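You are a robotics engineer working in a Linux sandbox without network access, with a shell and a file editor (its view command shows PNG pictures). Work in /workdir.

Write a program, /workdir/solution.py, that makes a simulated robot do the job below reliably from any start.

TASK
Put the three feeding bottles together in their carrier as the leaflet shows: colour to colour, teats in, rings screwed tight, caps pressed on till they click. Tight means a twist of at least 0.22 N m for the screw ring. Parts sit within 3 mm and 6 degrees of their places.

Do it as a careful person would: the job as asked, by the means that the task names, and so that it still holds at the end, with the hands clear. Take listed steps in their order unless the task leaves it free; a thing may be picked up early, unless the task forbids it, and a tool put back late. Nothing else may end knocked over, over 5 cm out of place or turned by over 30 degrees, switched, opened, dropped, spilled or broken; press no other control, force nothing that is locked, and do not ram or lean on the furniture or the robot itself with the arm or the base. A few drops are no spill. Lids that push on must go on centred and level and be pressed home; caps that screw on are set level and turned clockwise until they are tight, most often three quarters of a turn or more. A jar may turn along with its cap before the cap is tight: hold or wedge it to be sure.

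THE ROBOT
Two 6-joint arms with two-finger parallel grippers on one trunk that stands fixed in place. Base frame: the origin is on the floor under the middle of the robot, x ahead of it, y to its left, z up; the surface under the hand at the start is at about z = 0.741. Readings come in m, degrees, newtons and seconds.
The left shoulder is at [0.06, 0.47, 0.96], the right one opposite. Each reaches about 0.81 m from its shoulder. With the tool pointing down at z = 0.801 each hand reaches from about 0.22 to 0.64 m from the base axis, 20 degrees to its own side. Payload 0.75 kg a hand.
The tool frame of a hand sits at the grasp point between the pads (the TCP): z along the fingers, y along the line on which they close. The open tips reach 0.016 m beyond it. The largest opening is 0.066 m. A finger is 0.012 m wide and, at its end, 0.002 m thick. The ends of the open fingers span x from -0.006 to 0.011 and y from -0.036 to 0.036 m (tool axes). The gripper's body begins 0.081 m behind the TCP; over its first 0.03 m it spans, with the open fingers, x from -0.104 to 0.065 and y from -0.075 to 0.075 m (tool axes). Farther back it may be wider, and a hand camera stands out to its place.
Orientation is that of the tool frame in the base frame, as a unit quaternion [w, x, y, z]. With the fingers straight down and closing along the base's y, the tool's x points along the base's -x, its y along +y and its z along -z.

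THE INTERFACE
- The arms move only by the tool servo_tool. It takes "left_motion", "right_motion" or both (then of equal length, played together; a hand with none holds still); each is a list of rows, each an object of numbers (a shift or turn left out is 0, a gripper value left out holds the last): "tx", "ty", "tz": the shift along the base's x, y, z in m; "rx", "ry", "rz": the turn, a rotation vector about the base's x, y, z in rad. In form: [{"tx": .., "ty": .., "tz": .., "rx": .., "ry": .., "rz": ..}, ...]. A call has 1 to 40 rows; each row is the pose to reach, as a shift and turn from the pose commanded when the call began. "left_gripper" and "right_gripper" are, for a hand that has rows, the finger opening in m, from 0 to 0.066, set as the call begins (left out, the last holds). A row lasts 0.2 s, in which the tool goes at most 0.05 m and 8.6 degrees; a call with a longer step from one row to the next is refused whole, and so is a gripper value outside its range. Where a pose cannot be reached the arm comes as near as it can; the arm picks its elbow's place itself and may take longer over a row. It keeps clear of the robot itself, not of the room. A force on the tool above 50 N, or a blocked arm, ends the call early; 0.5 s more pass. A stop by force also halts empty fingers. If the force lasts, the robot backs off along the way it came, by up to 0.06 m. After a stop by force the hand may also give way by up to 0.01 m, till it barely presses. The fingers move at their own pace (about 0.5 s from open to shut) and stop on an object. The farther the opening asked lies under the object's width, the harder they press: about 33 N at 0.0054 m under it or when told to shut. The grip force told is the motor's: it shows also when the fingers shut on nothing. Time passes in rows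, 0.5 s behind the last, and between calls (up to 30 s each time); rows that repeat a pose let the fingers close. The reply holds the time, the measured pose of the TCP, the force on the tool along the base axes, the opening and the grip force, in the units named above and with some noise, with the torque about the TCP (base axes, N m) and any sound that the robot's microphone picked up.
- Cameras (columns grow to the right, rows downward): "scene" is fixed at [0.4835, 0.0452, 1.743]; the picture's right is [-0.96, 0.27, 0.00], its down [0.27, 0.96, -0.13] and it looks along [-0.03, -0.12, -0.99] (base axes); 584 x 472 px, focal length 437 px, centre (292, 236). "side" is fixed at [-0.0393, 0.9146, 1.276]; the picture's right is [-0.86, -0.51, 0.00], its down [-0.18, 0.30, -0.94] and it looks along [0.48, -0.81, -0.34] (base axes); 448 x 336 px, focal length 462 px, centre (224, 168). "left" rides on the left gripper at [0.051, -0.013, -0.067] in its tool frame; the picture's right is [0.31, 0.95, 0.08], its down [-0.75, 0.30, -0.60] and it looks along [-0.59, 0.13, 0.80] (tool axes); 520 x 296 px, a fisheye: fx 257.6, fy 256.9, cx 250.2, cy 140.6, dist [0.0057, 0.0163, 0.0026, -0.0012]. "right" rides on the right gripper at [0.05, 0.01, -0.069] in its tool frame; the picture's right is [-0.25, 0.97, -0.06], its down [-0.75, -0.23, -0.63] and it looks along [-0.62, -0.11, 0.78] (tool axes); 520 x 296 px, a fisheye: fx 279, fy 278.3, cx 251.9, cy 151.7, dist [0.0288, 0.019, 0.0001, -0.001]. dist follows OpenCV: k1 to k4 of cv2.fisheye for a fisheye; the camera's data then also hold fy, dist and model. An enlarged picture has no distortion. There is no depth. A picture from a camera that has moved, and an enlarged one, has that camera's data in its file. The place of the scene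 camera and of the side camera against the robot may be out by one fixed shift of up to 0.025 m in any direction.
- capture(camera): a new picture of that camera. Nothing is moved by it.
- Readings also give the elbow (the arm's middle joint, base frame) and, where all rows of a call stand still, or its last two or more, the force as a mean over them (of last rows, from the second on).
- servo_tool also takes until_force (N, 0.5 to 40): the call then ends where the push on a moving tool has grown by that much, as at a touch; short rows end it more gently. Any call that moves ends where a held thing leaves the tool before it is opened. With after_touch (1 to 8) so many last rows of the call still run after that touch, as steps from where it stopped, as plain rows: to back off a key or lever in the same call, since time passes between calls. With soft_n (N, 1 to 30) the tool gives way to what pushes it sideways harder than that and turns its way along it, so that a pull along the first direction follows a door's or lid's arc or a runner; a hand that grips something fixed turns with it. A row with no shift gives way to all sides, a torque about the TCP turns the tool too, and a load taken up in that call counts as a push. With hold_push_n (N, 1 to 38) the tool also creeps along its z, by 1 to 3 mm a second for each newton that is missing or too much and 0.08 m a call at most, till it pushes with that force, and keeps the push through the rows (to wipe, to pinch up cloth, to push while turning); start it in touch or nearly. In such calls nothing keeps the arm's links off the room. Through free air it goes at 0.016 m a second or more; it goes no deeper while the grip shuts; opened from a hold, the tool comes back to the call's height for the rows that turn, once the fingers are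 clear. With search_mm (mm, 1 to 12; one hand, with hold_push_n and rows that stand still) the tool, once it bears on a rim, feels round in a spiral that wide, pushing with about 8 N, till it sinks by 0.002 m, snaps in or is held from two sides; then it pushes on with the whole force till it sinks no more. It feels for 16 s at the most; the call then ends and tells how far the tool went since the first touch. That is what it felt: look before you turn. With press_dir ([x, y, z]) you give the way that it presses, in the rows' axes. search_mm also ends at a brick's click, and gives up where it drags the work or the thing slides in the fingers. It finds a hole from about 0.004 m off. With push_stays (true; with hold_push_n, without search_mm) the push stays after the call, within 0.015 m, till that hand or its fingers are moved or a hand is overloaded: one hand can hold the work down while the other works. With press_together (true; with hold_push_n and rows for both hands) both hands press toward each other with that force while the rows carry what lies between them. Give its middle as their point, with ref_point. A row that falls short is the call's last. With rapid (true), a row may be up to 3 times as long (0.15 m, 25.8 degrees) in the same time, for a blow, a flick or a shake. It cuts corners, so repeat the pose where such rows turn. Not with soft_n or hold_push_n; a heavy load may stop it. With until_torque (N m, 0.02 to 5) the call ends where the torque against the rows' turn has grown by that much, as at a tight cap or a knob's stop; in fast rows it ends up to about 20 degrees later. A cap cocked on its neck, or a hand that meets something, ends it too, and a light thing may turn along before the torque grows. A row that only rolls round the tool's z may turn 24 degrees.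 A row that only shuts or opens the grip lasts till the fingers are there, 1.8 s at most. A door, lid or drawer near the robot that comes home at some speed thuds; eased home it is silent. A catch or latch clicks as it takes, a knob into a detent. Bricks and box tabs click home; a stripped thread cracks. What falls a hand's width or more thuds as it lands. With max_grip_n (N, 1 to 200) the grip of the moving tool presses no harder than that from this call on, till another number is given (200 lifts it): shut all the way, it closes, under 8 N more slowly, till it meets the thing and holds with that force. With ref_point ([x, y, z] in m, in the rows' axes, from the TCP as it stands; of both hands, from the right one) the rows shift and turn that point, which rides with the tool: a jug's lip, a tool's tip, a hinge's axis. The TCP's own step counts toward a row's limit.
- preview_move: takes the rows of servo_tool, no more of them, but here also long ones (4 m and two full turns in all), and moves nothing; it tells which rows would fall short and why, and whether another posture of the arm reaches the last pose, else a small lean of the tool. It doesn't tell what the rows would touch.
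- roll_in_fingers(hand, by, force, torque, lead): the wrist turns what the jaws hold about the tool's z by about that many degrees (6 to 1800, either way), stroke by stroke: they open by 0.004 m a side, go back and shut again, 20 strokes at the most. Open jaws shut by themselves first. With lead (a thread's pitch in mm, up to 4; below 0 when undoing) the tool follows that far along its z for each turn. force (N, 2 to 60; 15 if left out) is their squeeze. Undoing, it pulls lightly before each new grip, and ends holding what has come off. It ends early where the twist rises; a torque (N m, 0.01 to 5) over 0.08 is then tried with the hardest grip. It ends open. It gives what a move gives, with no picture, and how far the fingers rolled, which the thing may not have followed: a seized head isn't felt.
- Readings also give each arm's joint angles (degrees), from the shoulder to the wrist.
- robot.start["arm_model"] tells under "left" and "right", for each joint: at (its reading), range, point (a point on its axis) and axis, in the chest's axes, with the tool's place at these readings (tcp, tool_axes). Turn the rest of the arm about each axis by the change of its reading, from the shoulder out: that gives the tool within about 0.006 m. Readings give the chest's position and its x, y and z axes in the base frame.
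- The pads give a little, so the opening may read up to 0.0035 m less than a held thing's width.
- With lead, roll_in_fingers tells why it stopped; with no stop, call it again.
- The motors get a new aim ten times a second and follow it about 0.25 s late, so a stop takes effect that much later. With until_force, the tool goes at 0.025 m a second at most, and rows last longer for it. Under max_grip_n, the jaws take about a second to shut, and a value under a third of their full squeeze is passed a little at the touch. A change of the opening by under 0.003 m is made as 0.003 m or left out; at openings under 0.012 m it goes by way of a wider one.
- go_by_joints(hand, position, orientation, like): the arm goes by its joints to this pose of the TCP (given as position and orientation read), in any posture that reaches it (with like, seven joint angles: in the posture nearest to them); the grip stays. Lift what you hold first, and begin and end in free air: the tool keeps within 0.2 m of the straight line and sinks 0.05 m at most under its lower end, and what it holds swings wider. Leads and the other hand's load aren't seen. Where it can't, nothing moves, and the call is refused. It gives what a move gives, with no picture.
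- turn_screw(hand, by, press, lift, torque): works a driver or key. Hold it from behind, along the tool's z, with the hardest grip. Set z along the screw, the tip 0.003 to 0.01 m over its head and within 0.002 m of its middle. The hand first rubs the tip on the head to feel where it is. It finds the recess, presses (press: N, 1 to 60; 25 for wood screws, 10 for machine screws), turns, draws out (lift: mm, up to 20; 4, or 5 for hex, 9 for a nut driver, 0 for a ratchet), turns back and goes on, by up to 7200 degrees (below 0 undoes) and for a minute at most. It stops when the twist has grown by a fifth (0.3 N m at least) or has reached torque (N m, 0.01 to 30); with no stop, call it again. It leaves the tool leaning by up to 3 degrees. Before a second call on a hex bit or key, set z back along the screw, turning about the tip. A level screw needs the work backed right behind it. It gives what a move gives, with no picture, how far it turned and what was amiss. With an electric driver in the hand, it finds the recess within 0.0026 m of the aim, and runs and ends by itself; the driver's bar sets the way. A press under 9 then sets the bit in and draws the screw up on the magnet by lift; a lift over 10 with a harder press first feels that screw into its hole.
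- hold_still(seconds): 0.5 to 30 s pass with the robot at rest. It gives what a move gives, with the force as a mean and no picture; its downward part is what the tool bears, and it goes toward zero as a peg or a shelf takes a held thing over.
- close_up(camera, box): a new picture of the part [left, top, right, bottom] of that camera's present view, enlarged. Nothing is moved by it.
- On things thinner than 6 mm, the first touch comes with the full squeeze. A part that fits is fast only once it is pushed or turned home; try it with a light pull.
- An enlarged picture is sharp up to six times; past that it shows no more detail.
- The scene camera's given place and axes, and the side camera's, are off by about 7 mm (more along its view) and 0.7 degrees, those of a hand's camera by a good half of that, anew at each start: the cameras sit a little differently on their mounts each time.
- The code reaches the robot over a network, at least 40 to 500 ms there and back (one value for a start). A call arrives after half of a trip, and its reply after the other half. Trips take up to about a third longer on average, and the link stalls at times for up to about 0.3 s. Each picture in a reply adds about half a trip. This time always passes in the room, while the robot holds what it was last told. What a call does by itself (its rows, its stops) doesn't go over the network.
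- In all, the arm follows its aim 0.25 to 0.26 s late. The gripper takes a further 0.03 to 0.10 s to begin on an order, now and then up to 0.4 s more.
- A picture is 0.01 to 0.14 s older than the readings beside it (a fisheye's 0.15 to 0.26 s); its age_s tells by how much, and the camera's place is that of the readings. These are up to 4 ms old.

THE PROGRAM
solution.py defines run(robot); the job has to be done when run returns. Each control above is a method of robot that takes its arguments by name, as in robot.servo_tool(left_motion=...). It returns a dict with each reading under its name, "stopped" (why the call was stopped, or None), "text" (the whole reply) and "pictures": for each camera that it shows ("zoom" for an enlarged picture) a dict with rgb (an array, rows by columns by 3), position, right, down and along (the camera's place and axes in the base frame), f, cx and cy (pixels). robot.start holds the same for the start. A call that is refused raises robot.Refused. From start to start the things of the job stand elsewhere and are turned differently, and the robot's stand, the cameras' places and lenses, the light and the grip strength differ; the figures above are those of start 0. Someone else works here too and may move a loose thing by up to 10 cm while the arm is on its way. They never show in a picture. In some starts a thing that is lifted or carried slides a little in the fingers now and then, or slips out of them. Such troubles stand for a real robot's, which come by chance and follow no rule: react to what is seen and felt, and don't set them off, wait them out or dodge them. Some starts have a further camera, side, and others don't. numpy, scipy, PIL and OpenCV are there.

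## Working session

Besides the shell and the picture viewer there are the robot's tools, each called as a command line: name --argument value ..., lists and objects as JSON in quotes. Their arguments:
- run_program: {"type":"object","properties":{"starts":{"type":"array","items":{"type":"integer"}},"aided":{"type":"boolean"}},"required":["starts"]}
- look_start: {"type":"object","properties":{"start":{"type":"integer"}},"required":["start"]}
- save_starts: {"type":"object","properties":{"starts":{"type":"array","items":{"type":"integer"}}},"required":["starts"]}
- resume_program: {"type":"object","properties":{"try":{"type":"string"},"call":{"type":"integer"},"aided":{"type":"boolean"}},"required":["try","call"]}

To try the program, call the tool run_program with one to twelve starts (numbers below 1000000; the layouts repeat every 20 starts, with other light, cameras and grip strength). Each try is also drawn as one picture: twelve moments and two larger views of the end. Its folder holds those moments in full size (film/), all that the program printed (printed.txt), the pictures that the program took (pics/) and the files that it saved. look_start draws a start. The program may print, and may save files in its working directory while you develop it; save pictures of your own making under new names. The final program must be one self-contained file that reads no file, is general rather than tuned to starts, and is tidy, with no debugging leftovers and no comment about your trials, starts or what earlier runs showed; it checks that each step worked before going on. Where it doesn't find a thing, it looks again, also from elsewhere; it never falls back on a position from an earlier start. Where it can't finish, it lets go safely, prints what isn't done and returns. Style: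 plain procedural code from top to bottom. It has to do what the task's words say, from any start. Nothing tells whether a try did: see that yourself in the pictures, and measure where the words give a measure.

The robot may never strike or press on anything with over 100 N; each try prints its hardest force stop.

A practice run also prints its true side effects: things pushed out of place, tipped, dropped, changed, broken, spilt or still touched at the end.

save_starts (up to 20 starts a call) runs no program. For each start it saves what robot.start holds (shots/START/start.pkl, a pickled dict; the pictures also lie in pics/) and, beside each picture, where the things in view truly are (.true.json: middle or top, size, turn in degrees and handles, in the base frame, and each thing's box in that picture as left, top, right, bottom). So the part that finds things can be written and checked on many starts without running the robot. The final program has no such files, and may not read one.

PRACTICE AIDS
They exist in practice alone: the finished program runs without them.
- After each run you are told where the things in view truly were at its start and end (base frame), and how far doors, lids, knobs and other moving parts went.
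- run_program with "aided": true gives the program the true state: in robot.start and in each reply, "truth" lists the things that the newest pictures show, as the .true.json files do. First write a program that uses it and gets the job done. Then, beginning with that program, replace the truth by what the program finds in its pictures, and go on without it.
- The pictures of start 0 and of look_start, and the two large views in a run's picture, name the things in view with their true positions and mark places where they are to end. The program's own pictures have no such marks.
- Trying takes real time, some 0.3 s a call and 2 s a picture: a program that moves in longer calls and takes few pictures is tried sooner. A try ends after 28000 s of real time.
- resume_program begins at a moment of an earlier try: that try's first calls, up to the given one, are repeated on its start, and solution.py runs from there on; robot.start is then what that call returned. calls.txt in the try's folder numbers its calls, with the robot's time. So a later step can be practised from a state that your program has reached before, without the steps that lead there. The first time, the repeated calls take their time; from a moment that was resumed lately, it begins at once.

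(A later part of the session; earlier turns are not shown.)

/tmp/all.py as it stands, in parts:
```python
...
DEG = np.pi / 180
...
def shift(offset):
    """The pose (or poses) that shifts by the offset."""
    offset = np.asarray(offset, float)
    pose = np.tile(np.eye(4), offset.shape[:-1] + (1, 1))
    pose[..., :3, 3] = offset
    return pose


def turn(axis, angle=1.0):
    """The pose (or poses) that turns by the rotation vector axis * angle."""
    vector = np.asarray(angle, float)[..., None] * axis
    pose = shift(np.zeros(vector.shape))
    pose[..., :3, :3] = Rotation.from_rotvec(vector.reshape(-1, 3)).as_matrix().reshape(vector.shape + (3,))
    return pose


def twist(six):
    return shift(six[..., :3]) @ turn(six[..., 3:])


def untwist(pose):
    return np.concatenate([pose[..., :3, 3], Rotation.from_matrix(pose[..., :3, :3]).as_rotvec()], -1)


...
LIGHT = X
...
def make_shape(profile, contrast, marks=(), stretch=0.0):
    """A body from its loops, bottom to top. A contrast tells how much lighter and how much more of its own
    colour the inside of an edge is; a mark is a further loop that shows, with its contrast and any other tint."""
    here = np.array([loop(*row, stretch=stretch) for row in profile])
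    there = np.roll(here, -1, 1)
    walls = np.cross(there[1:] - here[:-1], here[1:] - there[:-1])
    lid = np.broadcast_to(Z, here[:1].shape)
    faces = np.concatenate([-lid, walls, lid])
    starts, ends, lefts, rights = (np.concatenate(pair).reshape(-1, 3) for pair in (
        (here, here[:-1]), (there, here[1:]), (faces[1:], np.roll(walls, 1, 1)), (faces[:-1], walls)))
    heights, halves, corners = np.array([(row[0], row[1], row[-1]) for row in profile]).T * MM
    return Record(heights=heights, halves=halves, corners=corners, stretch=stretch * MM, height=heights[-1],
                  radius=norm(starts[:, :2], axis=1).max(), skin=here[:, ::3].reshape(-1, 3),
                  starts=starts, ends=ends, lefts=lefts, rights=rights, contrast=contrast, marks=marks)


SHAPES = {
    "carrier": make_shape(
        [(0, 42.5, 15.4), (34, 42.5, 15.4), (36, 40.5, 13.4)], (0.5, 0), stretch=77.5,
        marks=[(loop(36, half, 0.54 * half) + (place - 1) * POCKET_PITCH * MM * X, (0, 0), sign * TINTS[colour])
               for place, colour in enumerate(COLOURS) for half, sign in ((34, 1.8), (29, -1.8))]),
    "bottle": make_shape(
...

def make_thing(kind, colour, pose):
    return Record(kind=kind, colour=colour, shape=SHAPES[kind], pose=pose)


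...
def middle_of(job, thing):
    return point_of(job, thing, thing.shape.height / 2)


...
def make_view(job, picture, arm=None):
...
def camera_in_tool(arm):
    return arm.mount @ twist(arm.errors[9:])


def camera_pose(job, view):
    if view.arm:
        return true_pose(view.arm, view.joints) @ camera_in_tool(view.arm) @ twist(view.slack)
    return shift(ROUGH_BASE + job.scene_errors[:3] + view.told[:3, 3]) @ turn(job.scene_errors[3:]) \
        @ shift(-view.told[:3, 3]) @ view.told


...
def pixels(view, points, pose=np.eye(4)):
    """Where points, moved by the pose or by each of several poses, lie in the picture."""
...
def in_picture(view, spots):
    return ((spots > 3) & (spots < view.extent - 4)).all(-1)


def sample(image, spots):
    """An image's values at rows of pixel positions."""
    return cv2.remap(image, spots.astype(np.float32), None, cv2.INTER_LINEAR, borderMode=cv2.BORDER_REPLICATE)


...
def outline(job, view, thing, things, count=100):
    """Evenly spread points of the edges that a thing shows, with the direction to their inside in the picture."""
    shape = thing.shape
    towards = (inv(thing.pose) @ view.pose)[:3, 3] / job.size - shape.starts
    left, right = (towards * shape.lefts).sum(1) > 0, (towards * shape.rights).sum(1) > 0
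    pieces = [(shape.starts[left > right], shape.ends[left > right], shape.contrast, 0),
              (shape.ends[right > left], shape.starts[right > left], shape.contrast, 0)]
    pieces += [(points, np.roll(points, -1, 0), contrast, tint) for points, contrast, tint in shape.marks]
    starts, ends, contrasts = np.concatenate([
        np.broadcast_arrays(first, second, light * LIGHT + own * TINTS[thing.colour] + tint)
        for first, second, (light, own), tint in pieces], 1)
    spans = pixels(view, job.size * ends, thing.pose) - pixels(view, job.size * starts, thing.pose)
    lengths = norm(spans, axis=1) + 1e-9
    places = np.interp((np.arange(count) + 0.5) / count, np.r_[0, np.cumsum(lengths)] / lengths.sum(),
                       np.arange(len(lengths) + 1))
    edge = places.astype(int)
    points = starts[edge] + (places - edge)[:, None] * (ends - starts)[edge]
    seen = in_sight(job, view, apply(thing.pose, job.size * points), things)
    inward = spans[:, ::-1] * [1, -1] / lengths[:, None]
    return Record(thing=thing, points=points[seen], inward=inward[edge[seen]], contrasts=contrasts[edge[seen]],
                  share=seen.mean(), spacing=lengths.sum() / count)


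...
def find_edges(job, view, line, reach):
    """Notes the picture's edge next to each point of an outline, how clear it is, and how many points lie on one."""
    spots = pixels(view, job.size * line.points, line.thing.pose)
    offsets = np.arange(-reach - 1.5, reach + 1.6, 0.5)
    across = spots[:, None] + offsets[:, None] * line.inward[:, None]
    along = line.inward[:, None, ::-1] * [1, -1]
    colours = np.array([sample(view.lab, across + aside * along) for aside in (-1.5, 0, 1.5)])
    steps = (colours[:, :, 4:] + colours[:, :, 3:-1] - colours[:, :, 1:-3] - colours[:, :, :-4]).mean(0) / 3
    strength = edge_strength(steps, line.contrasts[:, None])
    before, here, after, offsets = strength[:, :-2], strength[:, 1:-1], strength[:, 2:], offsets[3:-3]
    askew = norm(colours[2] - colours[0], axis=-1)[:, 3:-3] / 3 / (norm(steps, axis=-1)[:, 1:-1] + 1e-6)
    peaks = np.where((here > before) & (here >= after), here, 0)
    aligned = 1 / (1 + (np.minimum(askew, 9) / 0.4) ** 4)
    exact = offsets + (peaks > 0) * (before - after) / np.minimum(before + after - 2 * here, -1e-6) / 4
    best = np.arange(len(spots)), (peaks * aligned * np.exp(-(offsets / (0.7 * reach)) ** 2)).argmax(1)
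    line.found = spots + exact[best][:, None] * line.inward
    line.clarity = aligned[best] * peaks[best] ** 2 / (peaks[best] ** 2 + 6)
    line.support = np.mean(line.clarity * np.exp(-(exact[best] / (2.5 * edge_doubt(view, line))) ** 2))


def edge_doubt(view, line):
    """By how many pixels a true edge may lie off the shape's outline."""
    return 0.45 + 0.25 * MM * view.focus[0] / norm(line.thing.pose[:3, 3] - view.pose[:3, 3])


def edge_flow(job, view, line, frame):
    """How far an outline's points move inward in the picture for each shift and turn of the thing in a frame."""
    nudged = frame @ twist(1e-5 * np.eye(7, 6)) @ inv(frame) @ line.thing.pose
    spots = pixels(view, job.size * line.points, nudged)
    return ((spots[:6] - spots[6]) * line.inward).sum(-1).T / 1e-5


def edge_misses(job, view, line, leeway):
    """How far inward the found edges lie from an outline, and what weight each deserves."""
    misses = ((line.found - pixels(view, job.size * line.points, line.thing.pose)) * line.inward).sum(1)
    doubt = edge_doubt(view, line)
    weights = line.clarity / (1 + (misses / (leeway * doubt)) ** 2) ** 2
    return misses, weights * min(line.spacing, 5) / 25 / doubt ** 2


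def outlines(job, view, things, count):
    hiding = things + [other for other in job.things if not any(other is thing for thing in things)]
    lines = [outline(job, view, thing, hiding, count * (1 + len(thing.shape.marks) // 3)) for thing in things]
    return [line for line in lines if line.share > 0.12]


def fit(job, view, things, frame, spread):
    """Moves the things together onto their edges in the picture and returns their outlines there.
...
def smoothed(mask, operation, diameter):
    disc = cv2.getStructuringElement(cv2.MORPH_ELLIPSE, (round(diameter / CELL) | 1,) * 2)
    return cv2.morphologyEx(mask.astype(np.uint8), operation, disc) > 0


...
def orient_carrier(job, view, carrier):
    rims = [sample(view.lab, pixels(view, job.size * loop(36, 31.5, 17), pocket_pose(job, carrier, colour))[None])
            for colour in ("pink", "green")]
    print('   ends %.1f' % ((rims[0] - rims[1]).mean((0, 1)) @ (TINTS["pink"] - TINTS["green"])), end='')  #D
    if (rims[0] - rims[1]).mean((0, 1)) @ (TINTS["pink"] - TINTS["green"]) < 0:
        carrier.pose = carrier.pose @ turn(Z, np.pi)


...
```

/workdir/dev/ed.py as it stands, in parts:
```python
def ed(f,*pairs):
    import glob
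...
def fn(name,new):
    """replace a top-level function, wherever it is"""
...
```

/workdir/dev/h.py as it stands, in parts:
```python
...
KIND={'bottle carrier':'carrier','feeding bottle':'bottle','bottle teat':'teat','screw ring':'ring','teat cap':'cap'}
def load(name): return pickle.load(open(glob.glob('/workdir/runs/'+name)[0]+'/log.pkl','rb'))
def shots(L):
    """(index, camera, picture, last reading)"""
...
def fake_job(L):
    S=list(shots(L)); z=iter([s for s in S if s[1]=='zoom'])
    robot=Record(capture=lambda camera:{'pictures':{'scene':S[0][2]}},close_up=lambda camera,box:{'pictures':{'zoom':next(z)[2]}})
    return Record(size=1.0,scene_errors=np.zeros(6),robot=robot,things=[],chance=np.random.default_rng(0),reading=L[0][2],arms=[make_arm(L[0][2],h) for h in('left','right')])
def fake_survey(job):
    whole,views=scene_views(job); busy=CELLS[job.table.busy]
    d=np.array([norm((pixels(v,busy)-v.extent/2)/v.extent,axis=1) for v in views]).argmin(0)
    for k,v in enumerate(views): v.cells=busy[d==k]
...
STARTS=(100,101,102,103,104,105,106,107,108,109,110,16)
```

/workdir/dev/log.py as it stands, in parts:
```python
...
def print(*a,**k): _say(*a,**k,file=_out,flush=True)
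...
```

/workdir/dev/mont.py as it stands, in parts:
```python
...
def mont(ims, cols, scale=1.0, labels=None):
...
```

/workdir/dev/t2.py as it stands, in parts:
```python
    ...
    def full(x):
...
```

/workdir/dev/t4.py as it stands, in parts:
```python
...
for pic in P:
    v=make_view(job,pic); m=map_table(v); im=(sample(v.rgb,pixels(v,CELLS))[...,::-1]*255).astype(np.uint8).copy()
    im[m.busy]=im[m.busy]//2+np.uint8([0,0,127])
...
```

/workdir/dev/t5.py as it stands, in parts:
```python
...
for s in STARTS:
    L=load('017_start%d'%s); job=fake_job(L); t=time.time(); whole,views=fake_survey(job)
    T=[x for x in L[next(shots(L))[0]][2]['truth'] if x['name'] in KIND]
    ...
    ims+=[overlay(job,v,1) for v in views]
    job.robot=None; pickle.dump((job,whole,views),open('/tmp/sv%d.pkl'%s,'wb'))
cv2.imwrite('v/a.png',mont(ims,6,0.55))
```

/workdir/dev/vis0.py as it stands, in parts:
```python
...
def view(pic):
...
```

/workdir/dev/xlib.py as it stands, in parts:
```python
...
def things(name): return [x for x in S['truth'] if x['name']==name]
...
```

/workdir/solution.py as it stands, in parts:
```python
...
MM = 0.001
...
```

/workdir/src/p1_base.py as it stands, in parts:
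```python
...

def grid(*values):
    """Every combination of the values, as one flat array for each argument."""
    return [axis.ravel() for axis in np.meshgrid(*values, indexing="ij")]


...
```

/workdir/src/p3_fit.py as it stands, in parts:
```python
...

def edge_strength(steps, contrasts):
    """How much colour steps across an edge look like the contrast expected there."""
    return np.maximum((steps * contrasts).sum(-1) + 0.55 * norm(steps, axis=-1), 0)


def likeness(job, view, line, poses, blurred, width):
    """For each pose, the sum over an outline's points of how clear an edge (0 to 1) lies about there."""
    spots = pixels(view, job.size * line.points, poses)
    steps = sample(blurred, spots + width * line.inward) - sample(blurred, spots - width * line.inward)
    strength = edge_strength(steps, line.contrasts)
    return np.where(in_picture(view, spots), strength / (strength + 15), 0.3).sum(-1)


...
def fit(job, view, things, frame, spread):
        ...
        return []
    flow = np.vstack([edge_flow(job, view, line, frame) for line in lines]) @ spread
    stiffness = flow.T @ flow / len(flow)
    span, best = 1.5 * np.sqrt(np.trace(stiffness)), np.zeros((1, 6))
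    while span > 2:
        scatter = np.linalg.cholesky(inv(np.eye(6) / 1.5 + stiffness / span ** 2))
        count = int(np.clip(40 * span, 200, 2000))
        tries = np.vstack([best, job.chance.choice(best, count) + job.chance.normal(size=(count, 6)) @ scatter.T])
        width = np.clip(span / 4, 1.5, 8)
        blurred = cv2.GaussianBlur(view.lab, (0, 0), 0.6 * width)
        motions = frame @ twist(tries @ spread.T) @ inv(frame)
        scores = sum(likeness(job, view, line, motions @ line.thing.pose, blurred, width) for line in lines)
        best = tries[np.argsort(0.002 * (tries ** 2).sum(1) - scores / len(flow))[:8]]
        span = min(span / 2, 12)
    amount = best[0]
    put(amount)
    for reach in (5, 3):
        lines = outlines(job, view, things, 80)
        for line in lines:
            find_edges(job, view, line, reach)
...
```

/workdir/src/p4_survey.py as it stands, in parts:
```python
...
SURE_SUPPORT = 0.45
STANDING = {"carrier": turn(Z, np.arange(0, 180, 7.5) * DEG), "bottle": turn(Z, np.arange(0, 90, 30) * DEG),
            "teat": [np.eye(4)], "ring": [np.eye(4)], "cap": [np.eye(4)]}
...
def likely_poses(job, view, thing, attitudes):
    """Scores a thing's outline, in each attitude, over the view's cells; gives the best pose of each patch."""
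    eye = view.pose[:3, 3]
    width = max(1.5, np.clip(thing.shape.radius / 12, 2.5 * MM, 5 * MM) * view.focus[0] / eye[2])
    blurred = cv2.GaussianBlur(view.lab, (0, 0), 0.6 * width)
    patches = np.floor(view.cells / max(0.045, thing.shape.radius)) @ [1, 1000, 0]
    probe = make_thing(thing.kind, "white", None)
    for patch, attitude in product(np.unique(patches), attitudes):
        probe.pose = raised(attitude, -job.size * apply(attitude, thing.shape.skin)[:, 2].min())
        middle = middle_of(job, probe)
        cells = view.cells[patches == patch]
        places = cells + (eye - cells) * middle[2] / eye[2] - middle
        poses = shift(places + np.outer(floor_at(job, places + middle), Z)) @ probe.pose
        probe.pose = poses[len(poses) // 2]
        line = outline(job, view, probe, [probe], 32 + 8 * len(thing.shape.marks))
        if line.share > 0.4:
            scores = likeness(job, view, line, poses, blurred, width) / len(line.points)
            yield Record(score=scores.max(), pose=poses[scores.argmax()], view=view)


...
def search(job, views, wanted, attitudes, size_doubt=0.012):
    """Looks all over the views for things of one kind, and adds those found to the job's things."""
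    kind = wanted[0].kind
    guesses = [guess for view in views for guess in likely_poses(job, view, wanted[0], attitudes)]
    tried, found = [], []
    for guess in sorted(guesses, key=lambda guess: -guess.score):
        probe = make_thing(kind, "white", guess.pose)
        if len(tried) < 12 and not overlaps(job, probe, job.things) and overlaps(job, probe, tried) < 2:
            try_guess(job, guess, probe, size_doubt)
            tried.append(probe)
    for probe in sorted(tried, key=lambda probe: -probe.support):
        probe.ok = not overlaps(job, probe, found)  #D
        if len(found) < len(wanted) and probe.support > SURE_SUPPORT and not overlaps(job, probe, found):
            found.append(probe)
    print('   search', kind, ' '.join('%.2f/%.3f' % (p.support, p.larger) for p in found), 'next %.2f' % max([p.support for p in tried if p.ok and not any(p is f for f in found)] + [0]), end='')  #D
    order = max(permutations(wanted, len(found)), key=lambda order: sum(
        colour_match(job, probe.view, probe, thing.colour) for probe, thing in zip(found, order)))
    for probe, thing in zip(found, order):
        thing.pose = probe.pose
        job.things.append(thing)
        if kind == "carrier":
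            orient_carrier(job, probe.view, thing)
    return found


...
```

View /workdir/v/a.png

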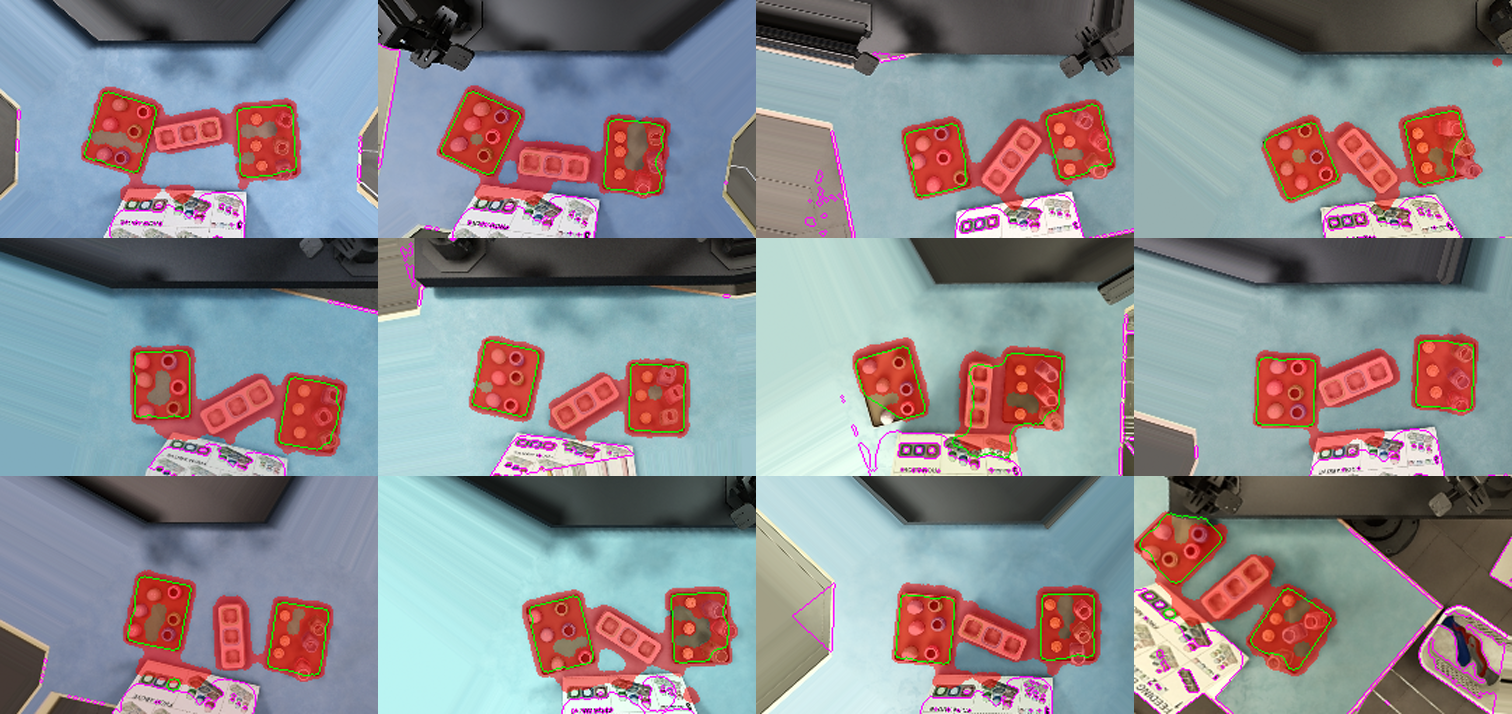

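```bash
cd /workdir && python3 - <<'E'
import sys; sys.path.insert(0,'dev')
from ed import *
fn('map_table','''
def large_patches(mask, area):
    _, labels = cv2.connectedComponents(mask.astype(np.uint8))
    return mask & (np.bincount(labels.ravel())[labels] * CELL ** 2 > area)


def map_table(view):
    """Which cells of the table's plane show bare table, a tray, the leaflet, or the edge of something."""
    spots = pixels(view, CELLS)
    rgb = sample(cv2.GaussianBlur(view.rgb, (0, 0), 1), spots) * in_picture(view, spots)[..., None] + 0.02
    rgb /= np.median(rgb[rgb.min(-1) >= np.percentile(rgb.min(-1), 98)], axis=0)
    coolness = np.log(rgb[..., 1] * rgb[..., 2] / rgb[..., 0] ** 2) * (rgb.max(-1) > 0.2)
    bare = smoothed(coolness > 0.35 * np.median(coolness[coolness > 0.2]), cv2.MORPH_OPEN, 0.01)
    bare = large_patches(bare, 0.01)
    corners = cv2.convexHull(cv2.findNonZero(large_patches(bare, 0.04).astype(np.uint8)))
    top = smoothed(cv2.fillConvexPoly(np.zeros(bare.shape, np.uint8), corners, 1), cv2.MORPH_DILATE, 0.12)
    brown = large_patches(smoothed(top & (coolness < -0.4) & (rgb.min(-1) < 0.6), cv2.MORPH_OPEN, 0.01), 0.002)
    trays = smoothed(smoothed(brown, cv2.MORPH_CLOSE, 0.09), cv2.MORPH_OPEN, 0.07)
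    beyond = smoothed(~bare & ~trays, cv2.MORPH_OPEN, 0.13)
    edges = cv2.morphologyEx(rgb, cv2.MORPH_GRADIENT, np.ones((3, 3))).max(-1) > 0.1
    busy = smoothed(smoothed(edges & top, cv2.MORPH_CLOSE, 0.04), cv2.MORPH_OPEN, 0.04)
    return Record(bare=bare, trays=trays, busy=busy & smoothed(~beyond, cv2.MORPH_DILATE, 0.12),
                  leaflet=large_patches(smoothed(beyond & (rgb.min(-1) > 0.55), cv2.MORPH_OPEN, 0.01), 0.01))
''')
fn('likeness','''
def slopes_of(view, width):
    """The picture's colour steps to the right and downward, blurred to this width."""
    blurred = cv2.GaussianBlur(view.lab, (0, 0), width)
    return [cv2.Sobel(blurred, -1, *order, scale=0.3 * width) for order in ((1, 0), (0, 1))]


def likeness(job, view, line, poses, slopes):
    """For each pose, the sum over an outline's points of how clear an edge (0 to 1) runs along there."""
    spots = pixels(view, job.size * line.points, poses)
    rightward, downward = (sample(slope, spots) for slope in slopes)
    right, down = line.inward.T[..., None].astype(np.float32)
    across, along = rightward * right + downward * down, rightward * down - downward * right
    strength = edge_strength(across, line.contrasts)
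    clarity = strength / (strength + 12) * dot(across, across) / (dot(across, across) + 4 * dot(along, along) + 1e-6)
    return np.where(in_picture(view, spots), clarity, 0.2).sum(-1)
''')
fn('edge_strength','''
def edge_strength(steps, contrasts):
    """How much colour steps across an edge look like the contrast expected there."""
    return np.maximum(dot(steps, contrasts.astype(np.float32)) + 0.55 * np.sqrt(dot(steps, steps)), 0)
''')
fn('orient_carrier','')
ed('p1','def grid(','''def dot(first, second):
    return np.einsum("...i,...i", first, second)


def grid(''')
ed('p3','''        width = np.clip(span / 4, 1.5, 8)
        blurred = cv2.GaussianBlur(view.lab, (0, 0), 0.6 * width)
''','''        slopes = slopes_of(view, np.clip(span / 5, 1.2, 6))
''','blurred, width) for','slopes) for')
ed('p4','''    width = max(1.5, np.clip(thing.shape.radius / 12, 2.5 * MM, 5 * MM) * view.focus[0] / eye[2])
    blurred = cv2.GaussianBlur(view.lab, (0, 0), 0.6 * width)
''','''    slopes = slopes_of(view, np.clip(thing.shape.radius / 15, 2 * MM, 3.5 * MM) * view.focus[0] / eye[2])
''','blurred, width) /','slopes) /','np.arange(0, 180, 7.5)','np.arange(0, 360, 8)','''        if kind == "carrier":
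            orient_carrier(job, probe.view, thing)
''','')
E
python3 dev/t5.py
```

```text
   search ring 0.87/0.954 0.84/0.956 0.78/0.954 next 0.51   search carrier 0.92/0.994 next 0.37   search teat 0.67/1.000 0.63/0.999 0.62/1.001 next 0.39   search bottle 0.76/0.997 0.75/0.996 next 0.42   search cap 0.74/0.976 0.68/0.992 0.63/0.983 next 0.41
 100 12 size 0.949 true 0.954 [-20.95 -19.61] 3.8 7.1s
   search ring 0.86/0.997 0.83/0.996 0.82/0.998 next 0.54   search carrier 0.92/0.995 next 0.36   search teat 0.66/1.002 0.63/1.002 0.62/1.001 next 0.35   search bottle 0.86/1.005 0.83/1.006 0.80/1.003 next 0.37   search cap 0.85/1.003 0.83/1.002 0.79/0.998 next 0.32
 101 13 size 0.992 true 0.992 [ 6.98 -7.43] 1.6 7.0s
   search ring 0.82/1.019 0.82/1.021 0.80/1.022 next 0.56   search carrier 0.93/0.997 next 0.35   search teat 0.68/1.005 0.66/1.004 0.61/1.006 next 0.42   search bottle 0.82/1.000 0.81/0.999 0.80/1.003 next 0.38   search cap 0.84/0.977 0.83/0.976 0.76/0.976 next 0.22
 102 13 size 1.017 true 1.038 [10.89  5.28] 5.9 7.0s
   search ring 0.78/0.990 0.78/0.989 0.78/0.983 next 0.54   search carrier 0.91/1.001 next 0.44   search teat 0.71/1.000 0.71/0.999 0.69/1.000 next 0.40   search bottle 0.85/1.005 0.78/1.001 0.78/1.004 next 0.38   search cap 0.85/0.987 0.83/0.980 0.80/0.979 next 0.59
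 103 13 size 0.988 true 1.012 [15.06 -1.75] 7.3 7.3s
   search ring 0.77/1.061 0.76/1.058 0.76/1.060 next 0.51   search carrier 0.90/1.001 next 0.41   search teat 0.57/1.006 0.57/1.004 0.56/1.006 next 0.31   search bottle 0.75/1.003 0.74/1.000 0.72/0.996 next 0.45   search cap 0.82/0.994 0.82/0.978 0.81/0.976 next 0.26
 104 13 size 1.060 true 1.067 [11.71  4.94] 1.7 7.5s
   search ring 0.82/0.992 0.79/0.994 0.76/0.990 next 0.52   search carrier 0.93/0.993 next 0.40   search teat 0.62/1.003 0.59/1.003 0.54/1.005 next 0.37   search bottle 0.81/1.001 0.81/1.001 0.80/1.000 next 0.37   search cap 0.85/0.978 0.81/0.977 0.79/0.977 next 0.26
 105 13 size 0.985 true 1.000 [ 9.37 -7.92] 4.4 7.1s
   search ring 0.79/0.944 0.78/0.946 0.78/0.941 next 0.54   search carrier 0.92/0.990 next 0.34   search teat 0.71/1.003 0.70/1.005 0.64/1.006 next 0.35   search bottle 0.83/1.009 0.82/1.012 0.81/1.010 next 0.34   search cap 0.88/0.984 0.84/0.984 0.77/0.980 next 0.48
 106 13 size 0.934 true 0.967 [-21.38 -14.33] 8.5 7.1s
   search ring 0.85/1.056 0.81/1.053 0.79/1.053 next 0.53   search carrier 0.92/0.996 next 0.35   search teat 0.68/1.000 0.64/1.001 0.60/1.003 next 0.37   search bottle 0.82/1.003 0.82/0.998 0.77/0.998 next 0.33   search cap 0.83/0.975 0.77/0.974 0.77/0.974 next 0.27
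 107 13 size 1.050 true 1.054 [-12.34  -9.35] 4.4 7.3s
   search ring 0.87/0.913 0.85/0.914 0.81/0.913 next 0.51   search carrier 0.93/0.993 next 0.32   search teat 0.68/1.005 0.65/1.004 0.62/1.005 next 0.34   search bottle 0.78/1.006 0.76/1.005 0.72/1.005 next 0.41   search cap 0.83/0.996 0.73/0.978 0.66/0.978 next 0.28
 108 13 size 0.907 true 0.933 [-14.42  -0.89] 9.3 7.4s
   search ring 0.79/0.955 0.76/0.953 0.74/0.944 next 0.56   search carrier 0.88/1.002 next 0.40   search teat 0.70/1.003 0.69/1.003 0.67/1.003 next 0.39   search bottle 0.85/1.000 0.79/1.003 0.72/1.000 next 0.43   search cap 0.87/0.980 0.83/0.979 0.82/0.980 next 0.53
 109 13 size 0.952 true 0.963 [ 6.09 20.46] 3.3 7.6s
   search ring 0.82/0.968 0.82/0.972 0.82/0.973 next 0.55   search carrier 0.90/0.991 next 0.36   search teat 0.64/1.001 0.63/1.000 0.57/1.001 next 0.33   search bottle 0.77/0.998 0.75/0.998 0.74/0.999 next 0.40   search cap 0.76/0.982 0.71/0.980 0.70/0.985 next 0.25
 110 13 size 0.962 true 0.987 [-9.76 -6.59] 5.9 6.8s
   search ring 0.86/1.036 0.85/1.033 0.84/1.035 next 0.51   search carrier 0.91/0.994 next 0.33   search teat 0.66/1.001 0.63/1.004 0.62/1.005 next 0.29   search bottle 0.81/1.004 0.80/1.003 0.79/1.004 next 0.32   search cap 0.86/1.008 0.86/1.007 next 0.23
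 16 12 size 1.029 true 1.038 [-19.1   -3.33] 1.3 8.0s
```

```bash
cd /workdir && cat > src/p5_calib.py <<'E'


# ---------------------------------------------------------------- calibration

ARM_DOUBTS = np.r_[np.array([1, 1, 1, 2.5, 2.5, 2.5]) * DEG, np.array([6, 6, 10, 3, 3, 4]) * MM, [0.3 * DEG] * 3]
SCENE_DOUBTS = np.repeat([15 * MM, 0.6 * DEG], 3)
SLACK_DOUBTS = np.repeat([0.4 * MM, 0.12 * DEG], 3)


def camera_flow(job, view, frame):
    """How a view's camera shifts and turns, in a frame, with each of the job's errors and with its own slack."""
    columns = []
    for errors in (job.errors, view.slack):
        for index in range(len(errors)):
            errors[index] += 1e-5
            columns.append(inv(frame) @ camera_pose(job, view) @ inv(view.pose) @ frame)
            errors[index] -= 1e-5
    return untwist(np.array(columns)).T / 1e-5


def note_sightings(job, view, reach):
    lines = outlines(job, view, job.things, 60)
    for line in lines:
        find_edges(job, view, line, reach)
    view.sightings = [line for line in lines if line.support > 0.3 and line.share > 0.25]


def adjust(job, views):
    """Least squares over all views for the errors of arms and cameras, the things' places and their size."""
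    first_thing = len(job.errors) + 6 * len(views)
    doubts = np.r_[ARM_DOUBTS, ARM_DOUBTS, SCENE_DOUBTS, np.tile(SLACK_DOUBTS, len(views)),
                   np.full(3 * len(job.things) + 1, 0.1)]
    for leeway in (12, 6, 3, 2):
        values = np.concatenate([job.errors, *(view.slack for view in views), np.zeros(3 * len(job.things) + 1)])
        matrix, pull = np.diag(doubts ** -2), -values / doubts ** 2
        for number, view in enumerate(views):
            for line in view.sightings:
                links = np.zeros((7, len(doubts)))
                links[:6, np.r_[:len(job.errors), len(job.errors) + 6 * number + np.arange(6)]] = -view.flow
                column = first_thing + 3 * job.things.index(line.thing)
                links[:2, column:column + 2] = np.eye(2)
                links[:6, column + 2] = np.r_[np.cross(line.thing.pose[:3, 3], Z), Z] * line.thing.shape.angular
                links[6, -1] = 1
                spots = pixels(view, np.multiply.outer([job.size + 1e-5, job.size], line.points), line.thing.pose)
                flow = np.c_[edge_flow(job, view, line, np.eye(4)), dot(spots[0] - spots[1], line.inward) / 1e-5]
                misses, weights = edge_misses(job, view, line, leeway)
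                matrix += links.T @ (flow.T * weights @ flow) @ links
                pull += links.T @ (flow.T * weights @ misses)
        job.covariance = inv(matrix)
        change, slacks, places, (growth,) = np.split(job.covariance @ pull, [len(job.errors), first_thing, -1])
        job.errors += change
        job.size += growth
        for view, slack in zip(views, slacks.reshape(-1, 6)):
            view.slack += slack
            view.pose = camera_pose(job, view)
        for thing, (x, y, angle) in zip(job.things, places.reshape(-1, 3)):
            thing.pose = shift([x, y, 0]) @ thing.pose @ turn(Z, angle)


def register(job, view):
    """Lines a hand's view up with all the things, within what is still in doubt; tells whether that worked."""
    frame = view.pose = camera_pose(job, view)
    count = len(job.errors)
    flow = (camera_flow(job, view, frame) - camera_flow(job, job.views[0], frame))[:, :count]
    spread = np.linalg.cholesky(flow @ job.covariance[:count, :count] @ flow.T + np.diag(3 * SLACK_DOUBTS) ** 2)
    places = [thing.pose for thing in job.things]
    lines = fit(job, view, job.things, frame, spread)
    view.slack = untwist(inv(frame) @ places[0] @ inv(job.things[0].pose) @ frame)
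    for thing, pose in zip(job.things, places):
        thing.pose = pose
    view.pose = camera_pose(job, view)
    view.flow = camera_flow(job, view, np.eye(4))
    note_sightings(job, view, 4)
    print('[%d/%d %.0f]' % (len(view.sightings), sum(line.share > 0.25 for line in lines), norm(view.slack[:3] + np.cross(view.slack[3:], .2 * Z)) * 1000), end='')  #D
    return len(view.sightings) >= max(3, 0.6 * sum(line.share > 0.25 for line in lines))
E
python3 - <<'E'
import sys; sys.path.insert(0,'dev')
from ed import *
ed('p2','''def make_thing(kind, colour, pose):
    return Record(kind=kind,''','''def make_thing(kind, colour, pose):
    return Record(identity=object(), kind=kind,''','skin=here[:, ::3].reshape(-1, 3),','angular=(corners < halves).any(),\n                  skin=here[:, ::3].reshape(-1, 3),',
'''share=seen.mean(), spacing=''','''marked=edge[seen] >= (left != right).sum(), share=seen.mean(), spacing=''')
ed('p3','if not any(other is thing for thing in things)]','if other not in things]',
'''    line.support = np.mean(line.clarity * np.exp(-(exact[best] / (2.5 * edge_doubt(view, line))) ** 2))
''','''    hits = line.clarity * np.exp(-(exact[best] / (2.5 * edge_doubt(view, line))) ** 2)
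    line.support = np.prod([hits[part].mean() ** part.mean() for part in (line.marked, ~line.marked) if part.any()])
''')
ed('p4','''cv2.MORPH_OPEN, 0.04)
    return Record(bare=bare, trays=trays, busy=busy & smoothed(~beyond, cv2.MORPH_DILATE, 0.12),''','''cv2.MORPH_OPEN, 0.04)
    busy = smoothed(busy, cv2.MORPH_DILATE, 0.03) & smoothed(~beyond, cv2.MORPH_DILATE, 0.12)
    return Record(bare=bare, trays=trays, busy=busy,''')
ed('dev/h.py',"    return Record(size=1.0,scene","    job=Record(size=1.0,errors=np.zeros(36),scene","for h in('left','right')])\n","for h in('left','right')])\n    link(job); return job\ndef link(job): job.arms[0].errors,job.arms[1].errors,job.scene_errors=np.split(job.errors,[15,30])\n")
E
cat > dev/t6.py <<'E'
from h import *
for s in [int(a) for a in sys.argv[1:]] or STARTS:
    L=load('017_start%d'%s); job,whole,views=pickle.load(open('/tmp/sv%d.pkl'%s,'rb')); link(job); t=time.time()
    for x in job.things: x.shape=SHAPES[x.kind]
    job.views=views
    for v in views: v.flow=camera_flow(job,v,np.eye(4)); note_sightings(job,v,3)
    adjust(job,views)
    for i,cam,pic,r in shots(L):
        if cam in('left','right'):
            job.reading=r; v=make_view(job,pic,job.arms[cam=='right'])
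            if register(job,v): views.append(v); adjust(job,views)
            else: print('X',end='')
    for reach in(3,2):
        for v in views: note_sightings(job,v,reach)
        adjust(job,views)
    T=[x for x in L[next(shots(L))[0]][2]['truth'] if x['name'] in KIND]
    A=np.array([middle_of(job,t)[:2] for t in job.things]); B=np.array([min((x['centre'][:2] for x in T if KIND[x['name']]==t.kind),key=lambda c:norm(c-a)) for t,a in zip(job.things,A)])
    a,b=[(P-P.mean(0))@[1,1j] for P in(A,B)]; k=np.vdot(b,a)/np.vdot(b,b)
    print('\n',s,'size %.4f true %.3f layout scale %.4f res %.1f'%(job.size,T[0]['size'][0]/.24,abs(k),abs(a-k*b).max()*1000),'slack',np.array([v.slack/SLACK_DOUBTS for v in views[3:]]).std(0),'%.1fs'%(time.time()-t))
    U=np.repeat([1/DEG,1000,1/DEG],[6,6,3])
    for arm in job.arms: print('     ',(arm.errors*U).round(1))
    pickle.dump(job,open('/tmp/cal%d.pkl'%s,'wb'))
print((np.sqrt(np.diag(job.covariance))[15:30]*U))
E
python3 dev/t5.py | grep size; python3 dev/t6.py
```

```text
 100 12 size 0.949 true 0.954 [-20.91 -19.62] 4.0 9.2s
 101 13 size 0.992 true 0.992 [ 7.  -7.6] 3.2 8.8s
 102 13 size 1.017 true 1.038 [10.9   5.29] 5.9 8.3s
 103 13 size 0.988 true 1.012 [15.06 -1.75] 7.4 8.4s
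 104 13 size 1.060 true 1.067 [11.72  4.92] 1.7 8.4s
 105 13 size 0.985 true 1.000 [ 9.37 -7.92] 4.4 8.5s
 106 13 size 0.934 true 0.967 [-21.37 -14.34] 8.4 8.7s
 107 13 size 1.050 true 1.054 [-12.32  -9.37] 4.4 8.2s
 108 13 size 0.907 true 0.933 [-14.49  -0.68] 9.1 8.2s
 109 13 size 0.952 true 0.963 [ 6.08 20.44] 3.3 8.2s
 110 13 size 0.962 true 0.987 [-9.74 -6.58] 5.9 8.6s
 16 12 size 1.029 true 1.038 [-19.1   -3.33] 1.3 9.5s
[4/4 26][4/4 8][5/5 2][8/8 2][6/7 1][3/3 1][8/8 1][5/5 1][5/5 11][4/4 5][6/6 1][6/7 1][7/7 1][7/7 1][6/7 1][7/7 1]
 100 size 0.9514 true 0.954 layout scale 1.0023 res 2.3 slack [0.2  0.2  0.14 0.18 0.4  0.31] 3.5s
      [ 0.6 -0.1  0.2 -2.5  0.7 -1.6 -0.9  0.   1.6  0.2 -0.4 -7.8 -0.  -0.2 -0.2]
      [-0.1  0.2 -0.2 -0.3  1.3 -2.9 -1.4 -1.7  0.   2.5 -0.3  0.7  0.2  0.1 -0. ]
[5/5 17][5/5 1][6/6 2][7/7 3][9/9 3][2/2 1]X[6/6 1][7/7 1][6/6 10][5/4 6][5/5 1][7/7 1][7/6 1][5/5 1][4/4 0][4/4 0]
 101 size 0.9903 true 0.992 layout scale 1.0018 res 1.5 slack [0.21 0.38 0.34 0.37 0.29 0.48] 3.4s
      [ -0.7  -0.9   0.3   1.4  -1.7   2.   -4.2  -0.1 -16.3  -0.3   1.    0.1  -0.1  -0.2  -0.1]
      [-0.4  0.1  0.2  0.6  1.2 -3.   4.5 -1.2 -5.9  1.6 -0.9 -2.3 -0.1  0.2  0. ]
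[5/5 22][6/6 10][7/7 2][5/6 2][9/9 1][4/4 1][7/7 1][7/7 0][5/6 4][3/3 8][7/7 2][8/7 3][7/7 1][5/5 1][5/5 0][7/7 1]
 102 size 1.0391 true 1.038 layout scale 1.0036 res 1.4 slack [0.12 0.29 0.26 0.3  0.26 0.35] 4.1s
      [-0.7  0.1  0.1  2.  -0.9  0.4  2.9 -1.1 -2.6  2.9  0.9  2.4 -0.1  0.2  0.1]
      [-0.   0.2  0.  -0.8 -1.  -1.1 -0.9  1.  -1.4  2.1 -2.8 -0.6  0.5 -0.  -0. ]
[5/5 13][6/6 8][6/6 5][5/6 3][7/10 6][4/4 2][5/7 2][7/7 2][5/5 13][4/5 12][10/10 2][7/7 3][7/7 1][5/5 1][7/7 1][5/5 1]
 103 size 1.0090 true 1.012 layout scale 1.0018 res 1.7 slack [0.39 0.79 0.55 0.54 0.42 0.51] 3.8s
      [  0.4   0.1  -0.1  -0.3  -0.5   1.3  -1.4  -2.6   5.6  -2.1   1.9 -10.4  -0.   -0.3  -0.2]
      [ 0.5  0.2 -0.3 -2.9  2.1  2.   3.4  3.1  5.4 -5.4 -3.8  0.9  0.  -0.3 -0.2]
[6/6 15][5/5 7][5/5 5][8/9 4][5/6 4][2/2 2]X[8/9 2][5/5 1][5/5 10][3/3 7][6/6 3][5/6 2][6/7 1][5/5 1][6/6 1][5/5 1]
 104 size 1.0669 true 1.067 layout scale 1.0041 res 1.5 slack [0.18 0.45 0.24 0.59 0.29 0.47] 3.7s
      [ 0.   0.  -0.3  0.5 -1.3 -1.9 -0.8  1.4  0.6  3.  -2.9 -7.3 -0.3 -0.3 -0.3]
      [-0.6  0.3 -0.7  1.8 -1.8  3.  -1.  -1.1  3.1  3.5 -2.9  4.4  0.1  0.2  0.1]
[6/7 12][5/5 2][6/6 1][6/6 1][10/10 0][4/4 0][7/7 2][7/7 0][5/5 12][3/3 13][6/6 0][7/8 1][7/7 2][5/5 1][6/6 1][5/5 1]
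 105 size 0.9933 true 1.000 layout scale 0.9989 res 1.7 slack [0.22 0.22 0.24 0.34 0.31 0.4 ] 3.8s
      [ 0.9 -0.2  0.6 -0.6  0.5  1.2  2.3 -2.  10.8 -1.7 -0.5 -1.  -0.1  0.4  0.3]
      [ 0.2 -0.6  0.1 -0.4 -1.3  0.5 -1.1  1.6  2.3 -2.2 -5.1 -4.7  0.3 -0.  -0. ]
[6/6 19][4/4 3][6/6 3][11/11 2][8/8 2][5/5 1][8/8 2][7/7 2][4/4 15][2/2 4]X[8/9 4][10/10 3][7/7 0][4/4 1][6/6 1][5/6 0]
 106 size 0.9689 true 0.967 layout scale 1.0061 res 1.7 slack [0.35 0.3  0.19 0.23 0.43 0.44] 4.0s
      [ 1.8 -0.2  0.2 -4.8  1.9 -1.5  2.1  3.4  5.7  2.5 -2.4 -0.9  0.2 -0.2 -0.2]
      [-0.  -0.  -0.1  1.3 -0.4  3.9 -1.5 -4.9  5.9 -1.  -0.8 -4.   0.   0.1  0.1]
[3/3 21][5/5 1][5/5 2][7/7 5][7/8 2][3/3 1][5/6 3][6/5 0][7/7 6][3/3 19][8/8 4][12/12 1][7/7 0][5/5 1][10/10 1][6/6 1]
 107 size 1.0565 true 1.054 layout scale 1.0037 res 1.1 slack [0.24 0.27 0.25 0.4  0.38 0.4 ] 3.7s
      [  0.1  -0.7  -0.2  -1.1  -2.5   2.8  -3.6   4.6 -15.    0.3  -2.    1.7   0.1   0.1   0.1]
      [ -0.6   0.   -0.2   2.8  -2.4   2.9   1.   -5.5  -6.6   1.5  -4.7 -13.6   0.2   0.3   0.3]
[5/5 18][4/4 7][6/6 2][11/11 5][6/6 0][4/4 1][11/12 0][6/6 1][5/5 8][3/3 5][6/6 0][7/7 2][6/6 1][6/6 0][8/9 1][4/5 1]
 108 size 0.9305 true 0.933 layout scale 1.0005 res 0.8 slack [0.16 0.2  0.15 0.27 0.16 0.28] 3.8s
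      [-0.5  0.3 -0.4  1.5 -0.7 -0.9 -2.5 -1.8  6.3 -2.2 -4.  -1.5  0.3 -0.4 -0.3]
      [ 0.5  0.3 -0.1 -1.6 -0.6  0.   1.1 -0.6  7.8  1.5 -1.7 -0.9  0.3 -0.1 -0.1]
[4/4 10][6/7 5][5/6 3][7/8 6][8/9 4][5/5 4][7/7 1][7/7 1][6/5 12][3/3 6][5/5 2][7/7 2][7/7 2][5/5 1][7/6 1][6/6 0]
 109 size 0.9638 true 0.963 layout scale 1.0043 res 1.6 slack [0.38 0.71 0.34 0.4  0.36 0.53] 4.1s
      [-0.7 -0.7  0.5  0.2 -3.1 -2.5 -1.2  2.8 -7.3 -3.2 -0.3 -1.8 -0.  -0.2 -0.2]
      [ 0.2  0.2  0.1 -2.4 -0.5  3.3  1.5  0.1 -1.4  4.9  0.5 -2.3 -0.1 -0.4 -0.2]
[4/4 22][7/7 6][5/5 3][10/10 5][7/8 1][2/3 1]X[10/10 1][7/7 1][4/4 8][4/4 6][7/7 3][6/6 1][7/7 1][5/5 1][7/7 1][5/5 1]
 110 size 0.9855 true 0.987 layout scale 1.0027 res 2.0 slack [0.23 0.42 0.23 0.34 0.24 0.38] 4.1s
      [ 1.  -0.2  0.  -3.7  1.3  1.5  1.5  1.6  7.8  4.3 -0.5  2.   0.7  0.2  0.1]
      [ 0.6  0.2  0.2 -2.1 -0.5  0.7 -2.8 -1.2  9.2 -2.7 -2.3  4.2 -0.1 -0.   0. ]
[5/5 13][6/6 6][6/6 1][7/7 1][7/7 1][6/6 0][6/6 0][6/6 1]
 16 size 1.0327 true 1.038 layout scale 0.9947 res 0.6 slack [0.11 0.17 0.24 0.21 0.24 0.21] 1.7s
      [-0. -0. -0. -0. -0. -0. -0. -0. -0. -0. -0. -0. -0. -0. -0.]
      [ 0.3  0.1 -0.2 -0.8 -0.9  1.  -1.5 -0.   2.1  0.2 -4.1 -2.   0.   0.1  0.1]
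[0.48 0.15 0.19 0.07 0.15 0.35 5.52 5.51 1.33 0.52 0.74 1.62 0.08 0.17 0.25]
```

```bash
cd /workdir && cat > dev/t7.py <<'E'
from h import *
# fingertips seen by calibrated cameras: intersect the silhouette with the inner face plane
ims=[]
for s in STARTS:
    job=pickle.load(open('/tmp/cal%d.pkl'%s,'rb')); link(job)
    for arm in job.arms:
        V=[v for v in job.views if v.arm is arm]
        if not V: continue
        v=V[0]; rgb=np.median([x.rgb for x in V],0)**0.6; v.pose=camera_in_tool(arm); row=[]
        for sy in(1,-1):
            x,z=np.meshgrid(np.arange(-8,16,.2),np.arange(0,22,.2)); P=np.stack([x,0*x+sy*33,z],-1)*MM
            im=(sample(rgb,pixels(v,P))*255).astype(np.uint8).copy()
            for xx in(-1.5,8.6): cv2.circle(im,(int((xx+8)*5),int(15.5*5)),2,(0,0,255),-1)
            row.append(im)
        ims.append(np.hstack(row))
cv2.imwrite('v/a.png',mont(ims,6))
E
python3 dev/t7.py
```

```text
(no output)
```

View /workdir/v/a.png

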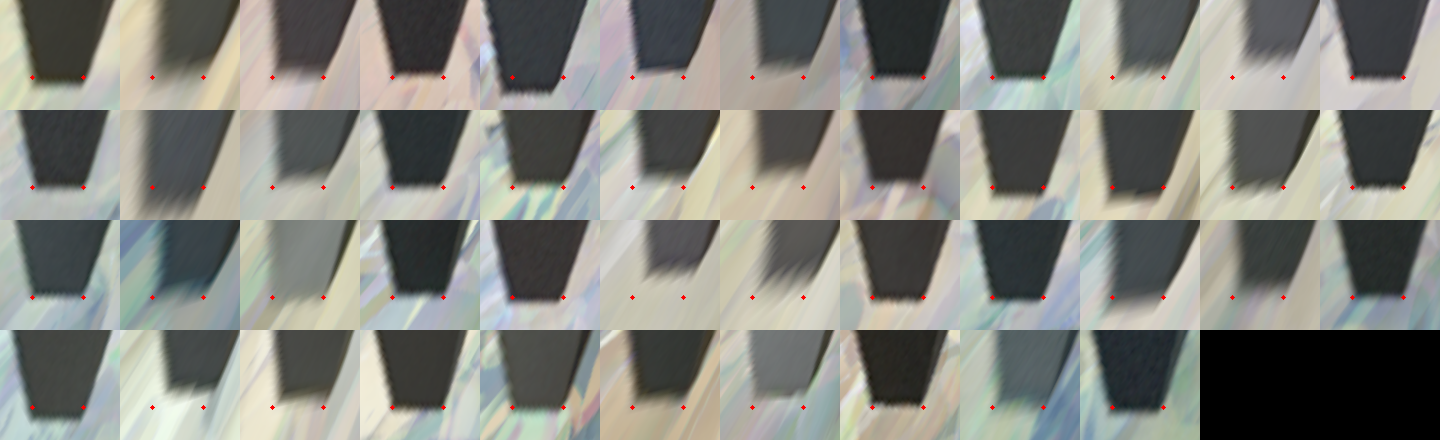

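```bash
cd /workdir && cat > dev/t8.py <<'E'
from h import *
from scipy.optimize import least_squares
C=[]; J=Record(size=1.0)
for s in STARTS:
    job=pickle.load(open('/tmp/cal%d.pkl'%s,'rb')); link(job)
    for k,arm in enumerate(job.arms):
        V=[v for v in job.views if v.arm is arm]
        if not V: continue
        v=V[0]; v.lab=np.median([x.lab for x in V],0); C.append((v,arm,np.linalg.cholesky(job.covariance[15*k+9:15*k+15,15*k+9:15*k+15])))
def pts(p):
    xa,xb,sa,sb,z0,t0,g=p; out=[]; L=30
    for sy in(1,-1):
        c=np.array([(xa+sa*L,33,z0-L),(xa,33,z0),(xb,33,z0),(xb,33+t0,z0),(xb+sb*L,33+t0+g*L,z0-L)])*[1,sy,1]*MM
        c=c[::sy]
        for a,b,n in zip(c[:-1],c[1:],[14,8,0,14][::sy]): out+=[(a+(b-a)*u,b-a) for u in np.linspace(.12,.88,n)]
    return np.array(out).transpose(1,0,2)
p=np.array([-1.3,8.6,-.19,.36,15.5,2,.5]); X0=np.zeros((len(C),6))
for reach in(12,8,4,3):
    lines=[]; P,D=pts(p)
    for (v,arm,S),x in zip(C,X0):
        v.pose=arm.mount@twist(arm.errors[9:]+S@x); d=pixels(v,P+D*.01)-pixels(v,P); n=d[:,::-1]*[1,-1]/norm(d,axis=1)[:,None]
        if (sample(v.lab,(pixels(v,P)+8*n)[None])-sample(v.lab,(pixels(v,P)-8*n)[None]))[...,0].mean()>0: n=-n
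        l=Record(points=P,inward=n,contrasts=np.tile(-LIGHT,(len(P),1)),thing=Record(pose=np.eye(4)),marked=np.zeros(len(P),bool)); find_edges(J,v,l,reach); lines.append(l)
    def res(x):
        P,_=pts(x[:7]); r=[x[7:]*.6,[(x[5]-2)/.3,(x[6]-.5)/.05]]
        for (v,arm,S),l,y in zip(C,lines,x[7:].reshape(-1,6)):
            v.pose=arm.mount@twist(arm.errors[9:]+S@y); r.append(dot(l.found-pixels(v,P),l.inward)*l.clarity)
        return np.concatenate(r)
    r=least_squares(res,np.r_[p,X0.ravel()],loss='soft_l1',max_nfev=6); p=r.x[:7]; X0=r.x[7:].reshape(-1,6)
    print(p.round(3).tolist(),r.fun[len(C)*6+2:].std().round(2),X0.std(0))
print(r.fun[len(C)*6+2:].reshape(len(C),-1).mean(0)[:36])
E=np.array([(arm.errors[9:]+S@x)*np.repeat([1000,57.3],3) for (v,arm,S),x in zip(C,X0)]); print(E.mean(0),E.std(0),abs(E).max(0))
E
python3 dev/t8.py
```

```text
[-1.301, 8.575, -0.209, 0.086, 15.49, 1.996, 0.457] 2.91 [0. 0. 0. 0. 0. 0.]
[-1.302, 8.578, -0.21, 0.148, 15.491, 1.998, 0.489] 1.81 [0. 0. 0. 0. 0. 0.]
[-1.088, 9.183, -0.195, 0.174, 15.427, 0.338, 0.458] 0.66 [0.89 0.63 0.66 0.44 1.31 0.72]
[-0.936, 10.509, -0.175, 0.231, 15.454, -3.324, 0.369] 0.4 [0.71 0.73 0.88 0.58 1.91 4.04]
[ 0.46  0.45  0.45  0.38  0.26  0.22  0.13  0.01 -0.05 -0.16 -0.17 -0.23 -0.33 -0.38 -0.16 -0.1  -0.11 -0.13 -0.09 -0.08 -0.05 -0.07  0.03 -0.01  0.   -0.01 -0.01 -0.01 -0.02 -0.02 -0.01  0.01 -0.02 -0.01 -0.03  0.01]
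[ 0.45 -1.47 -2.    0.13 -0.03  0.11] [2.46 1.85 4.54 0.23 0.3  0.92] [ 5.01  4.53 13.45  0.67  0.82  1.62]
```

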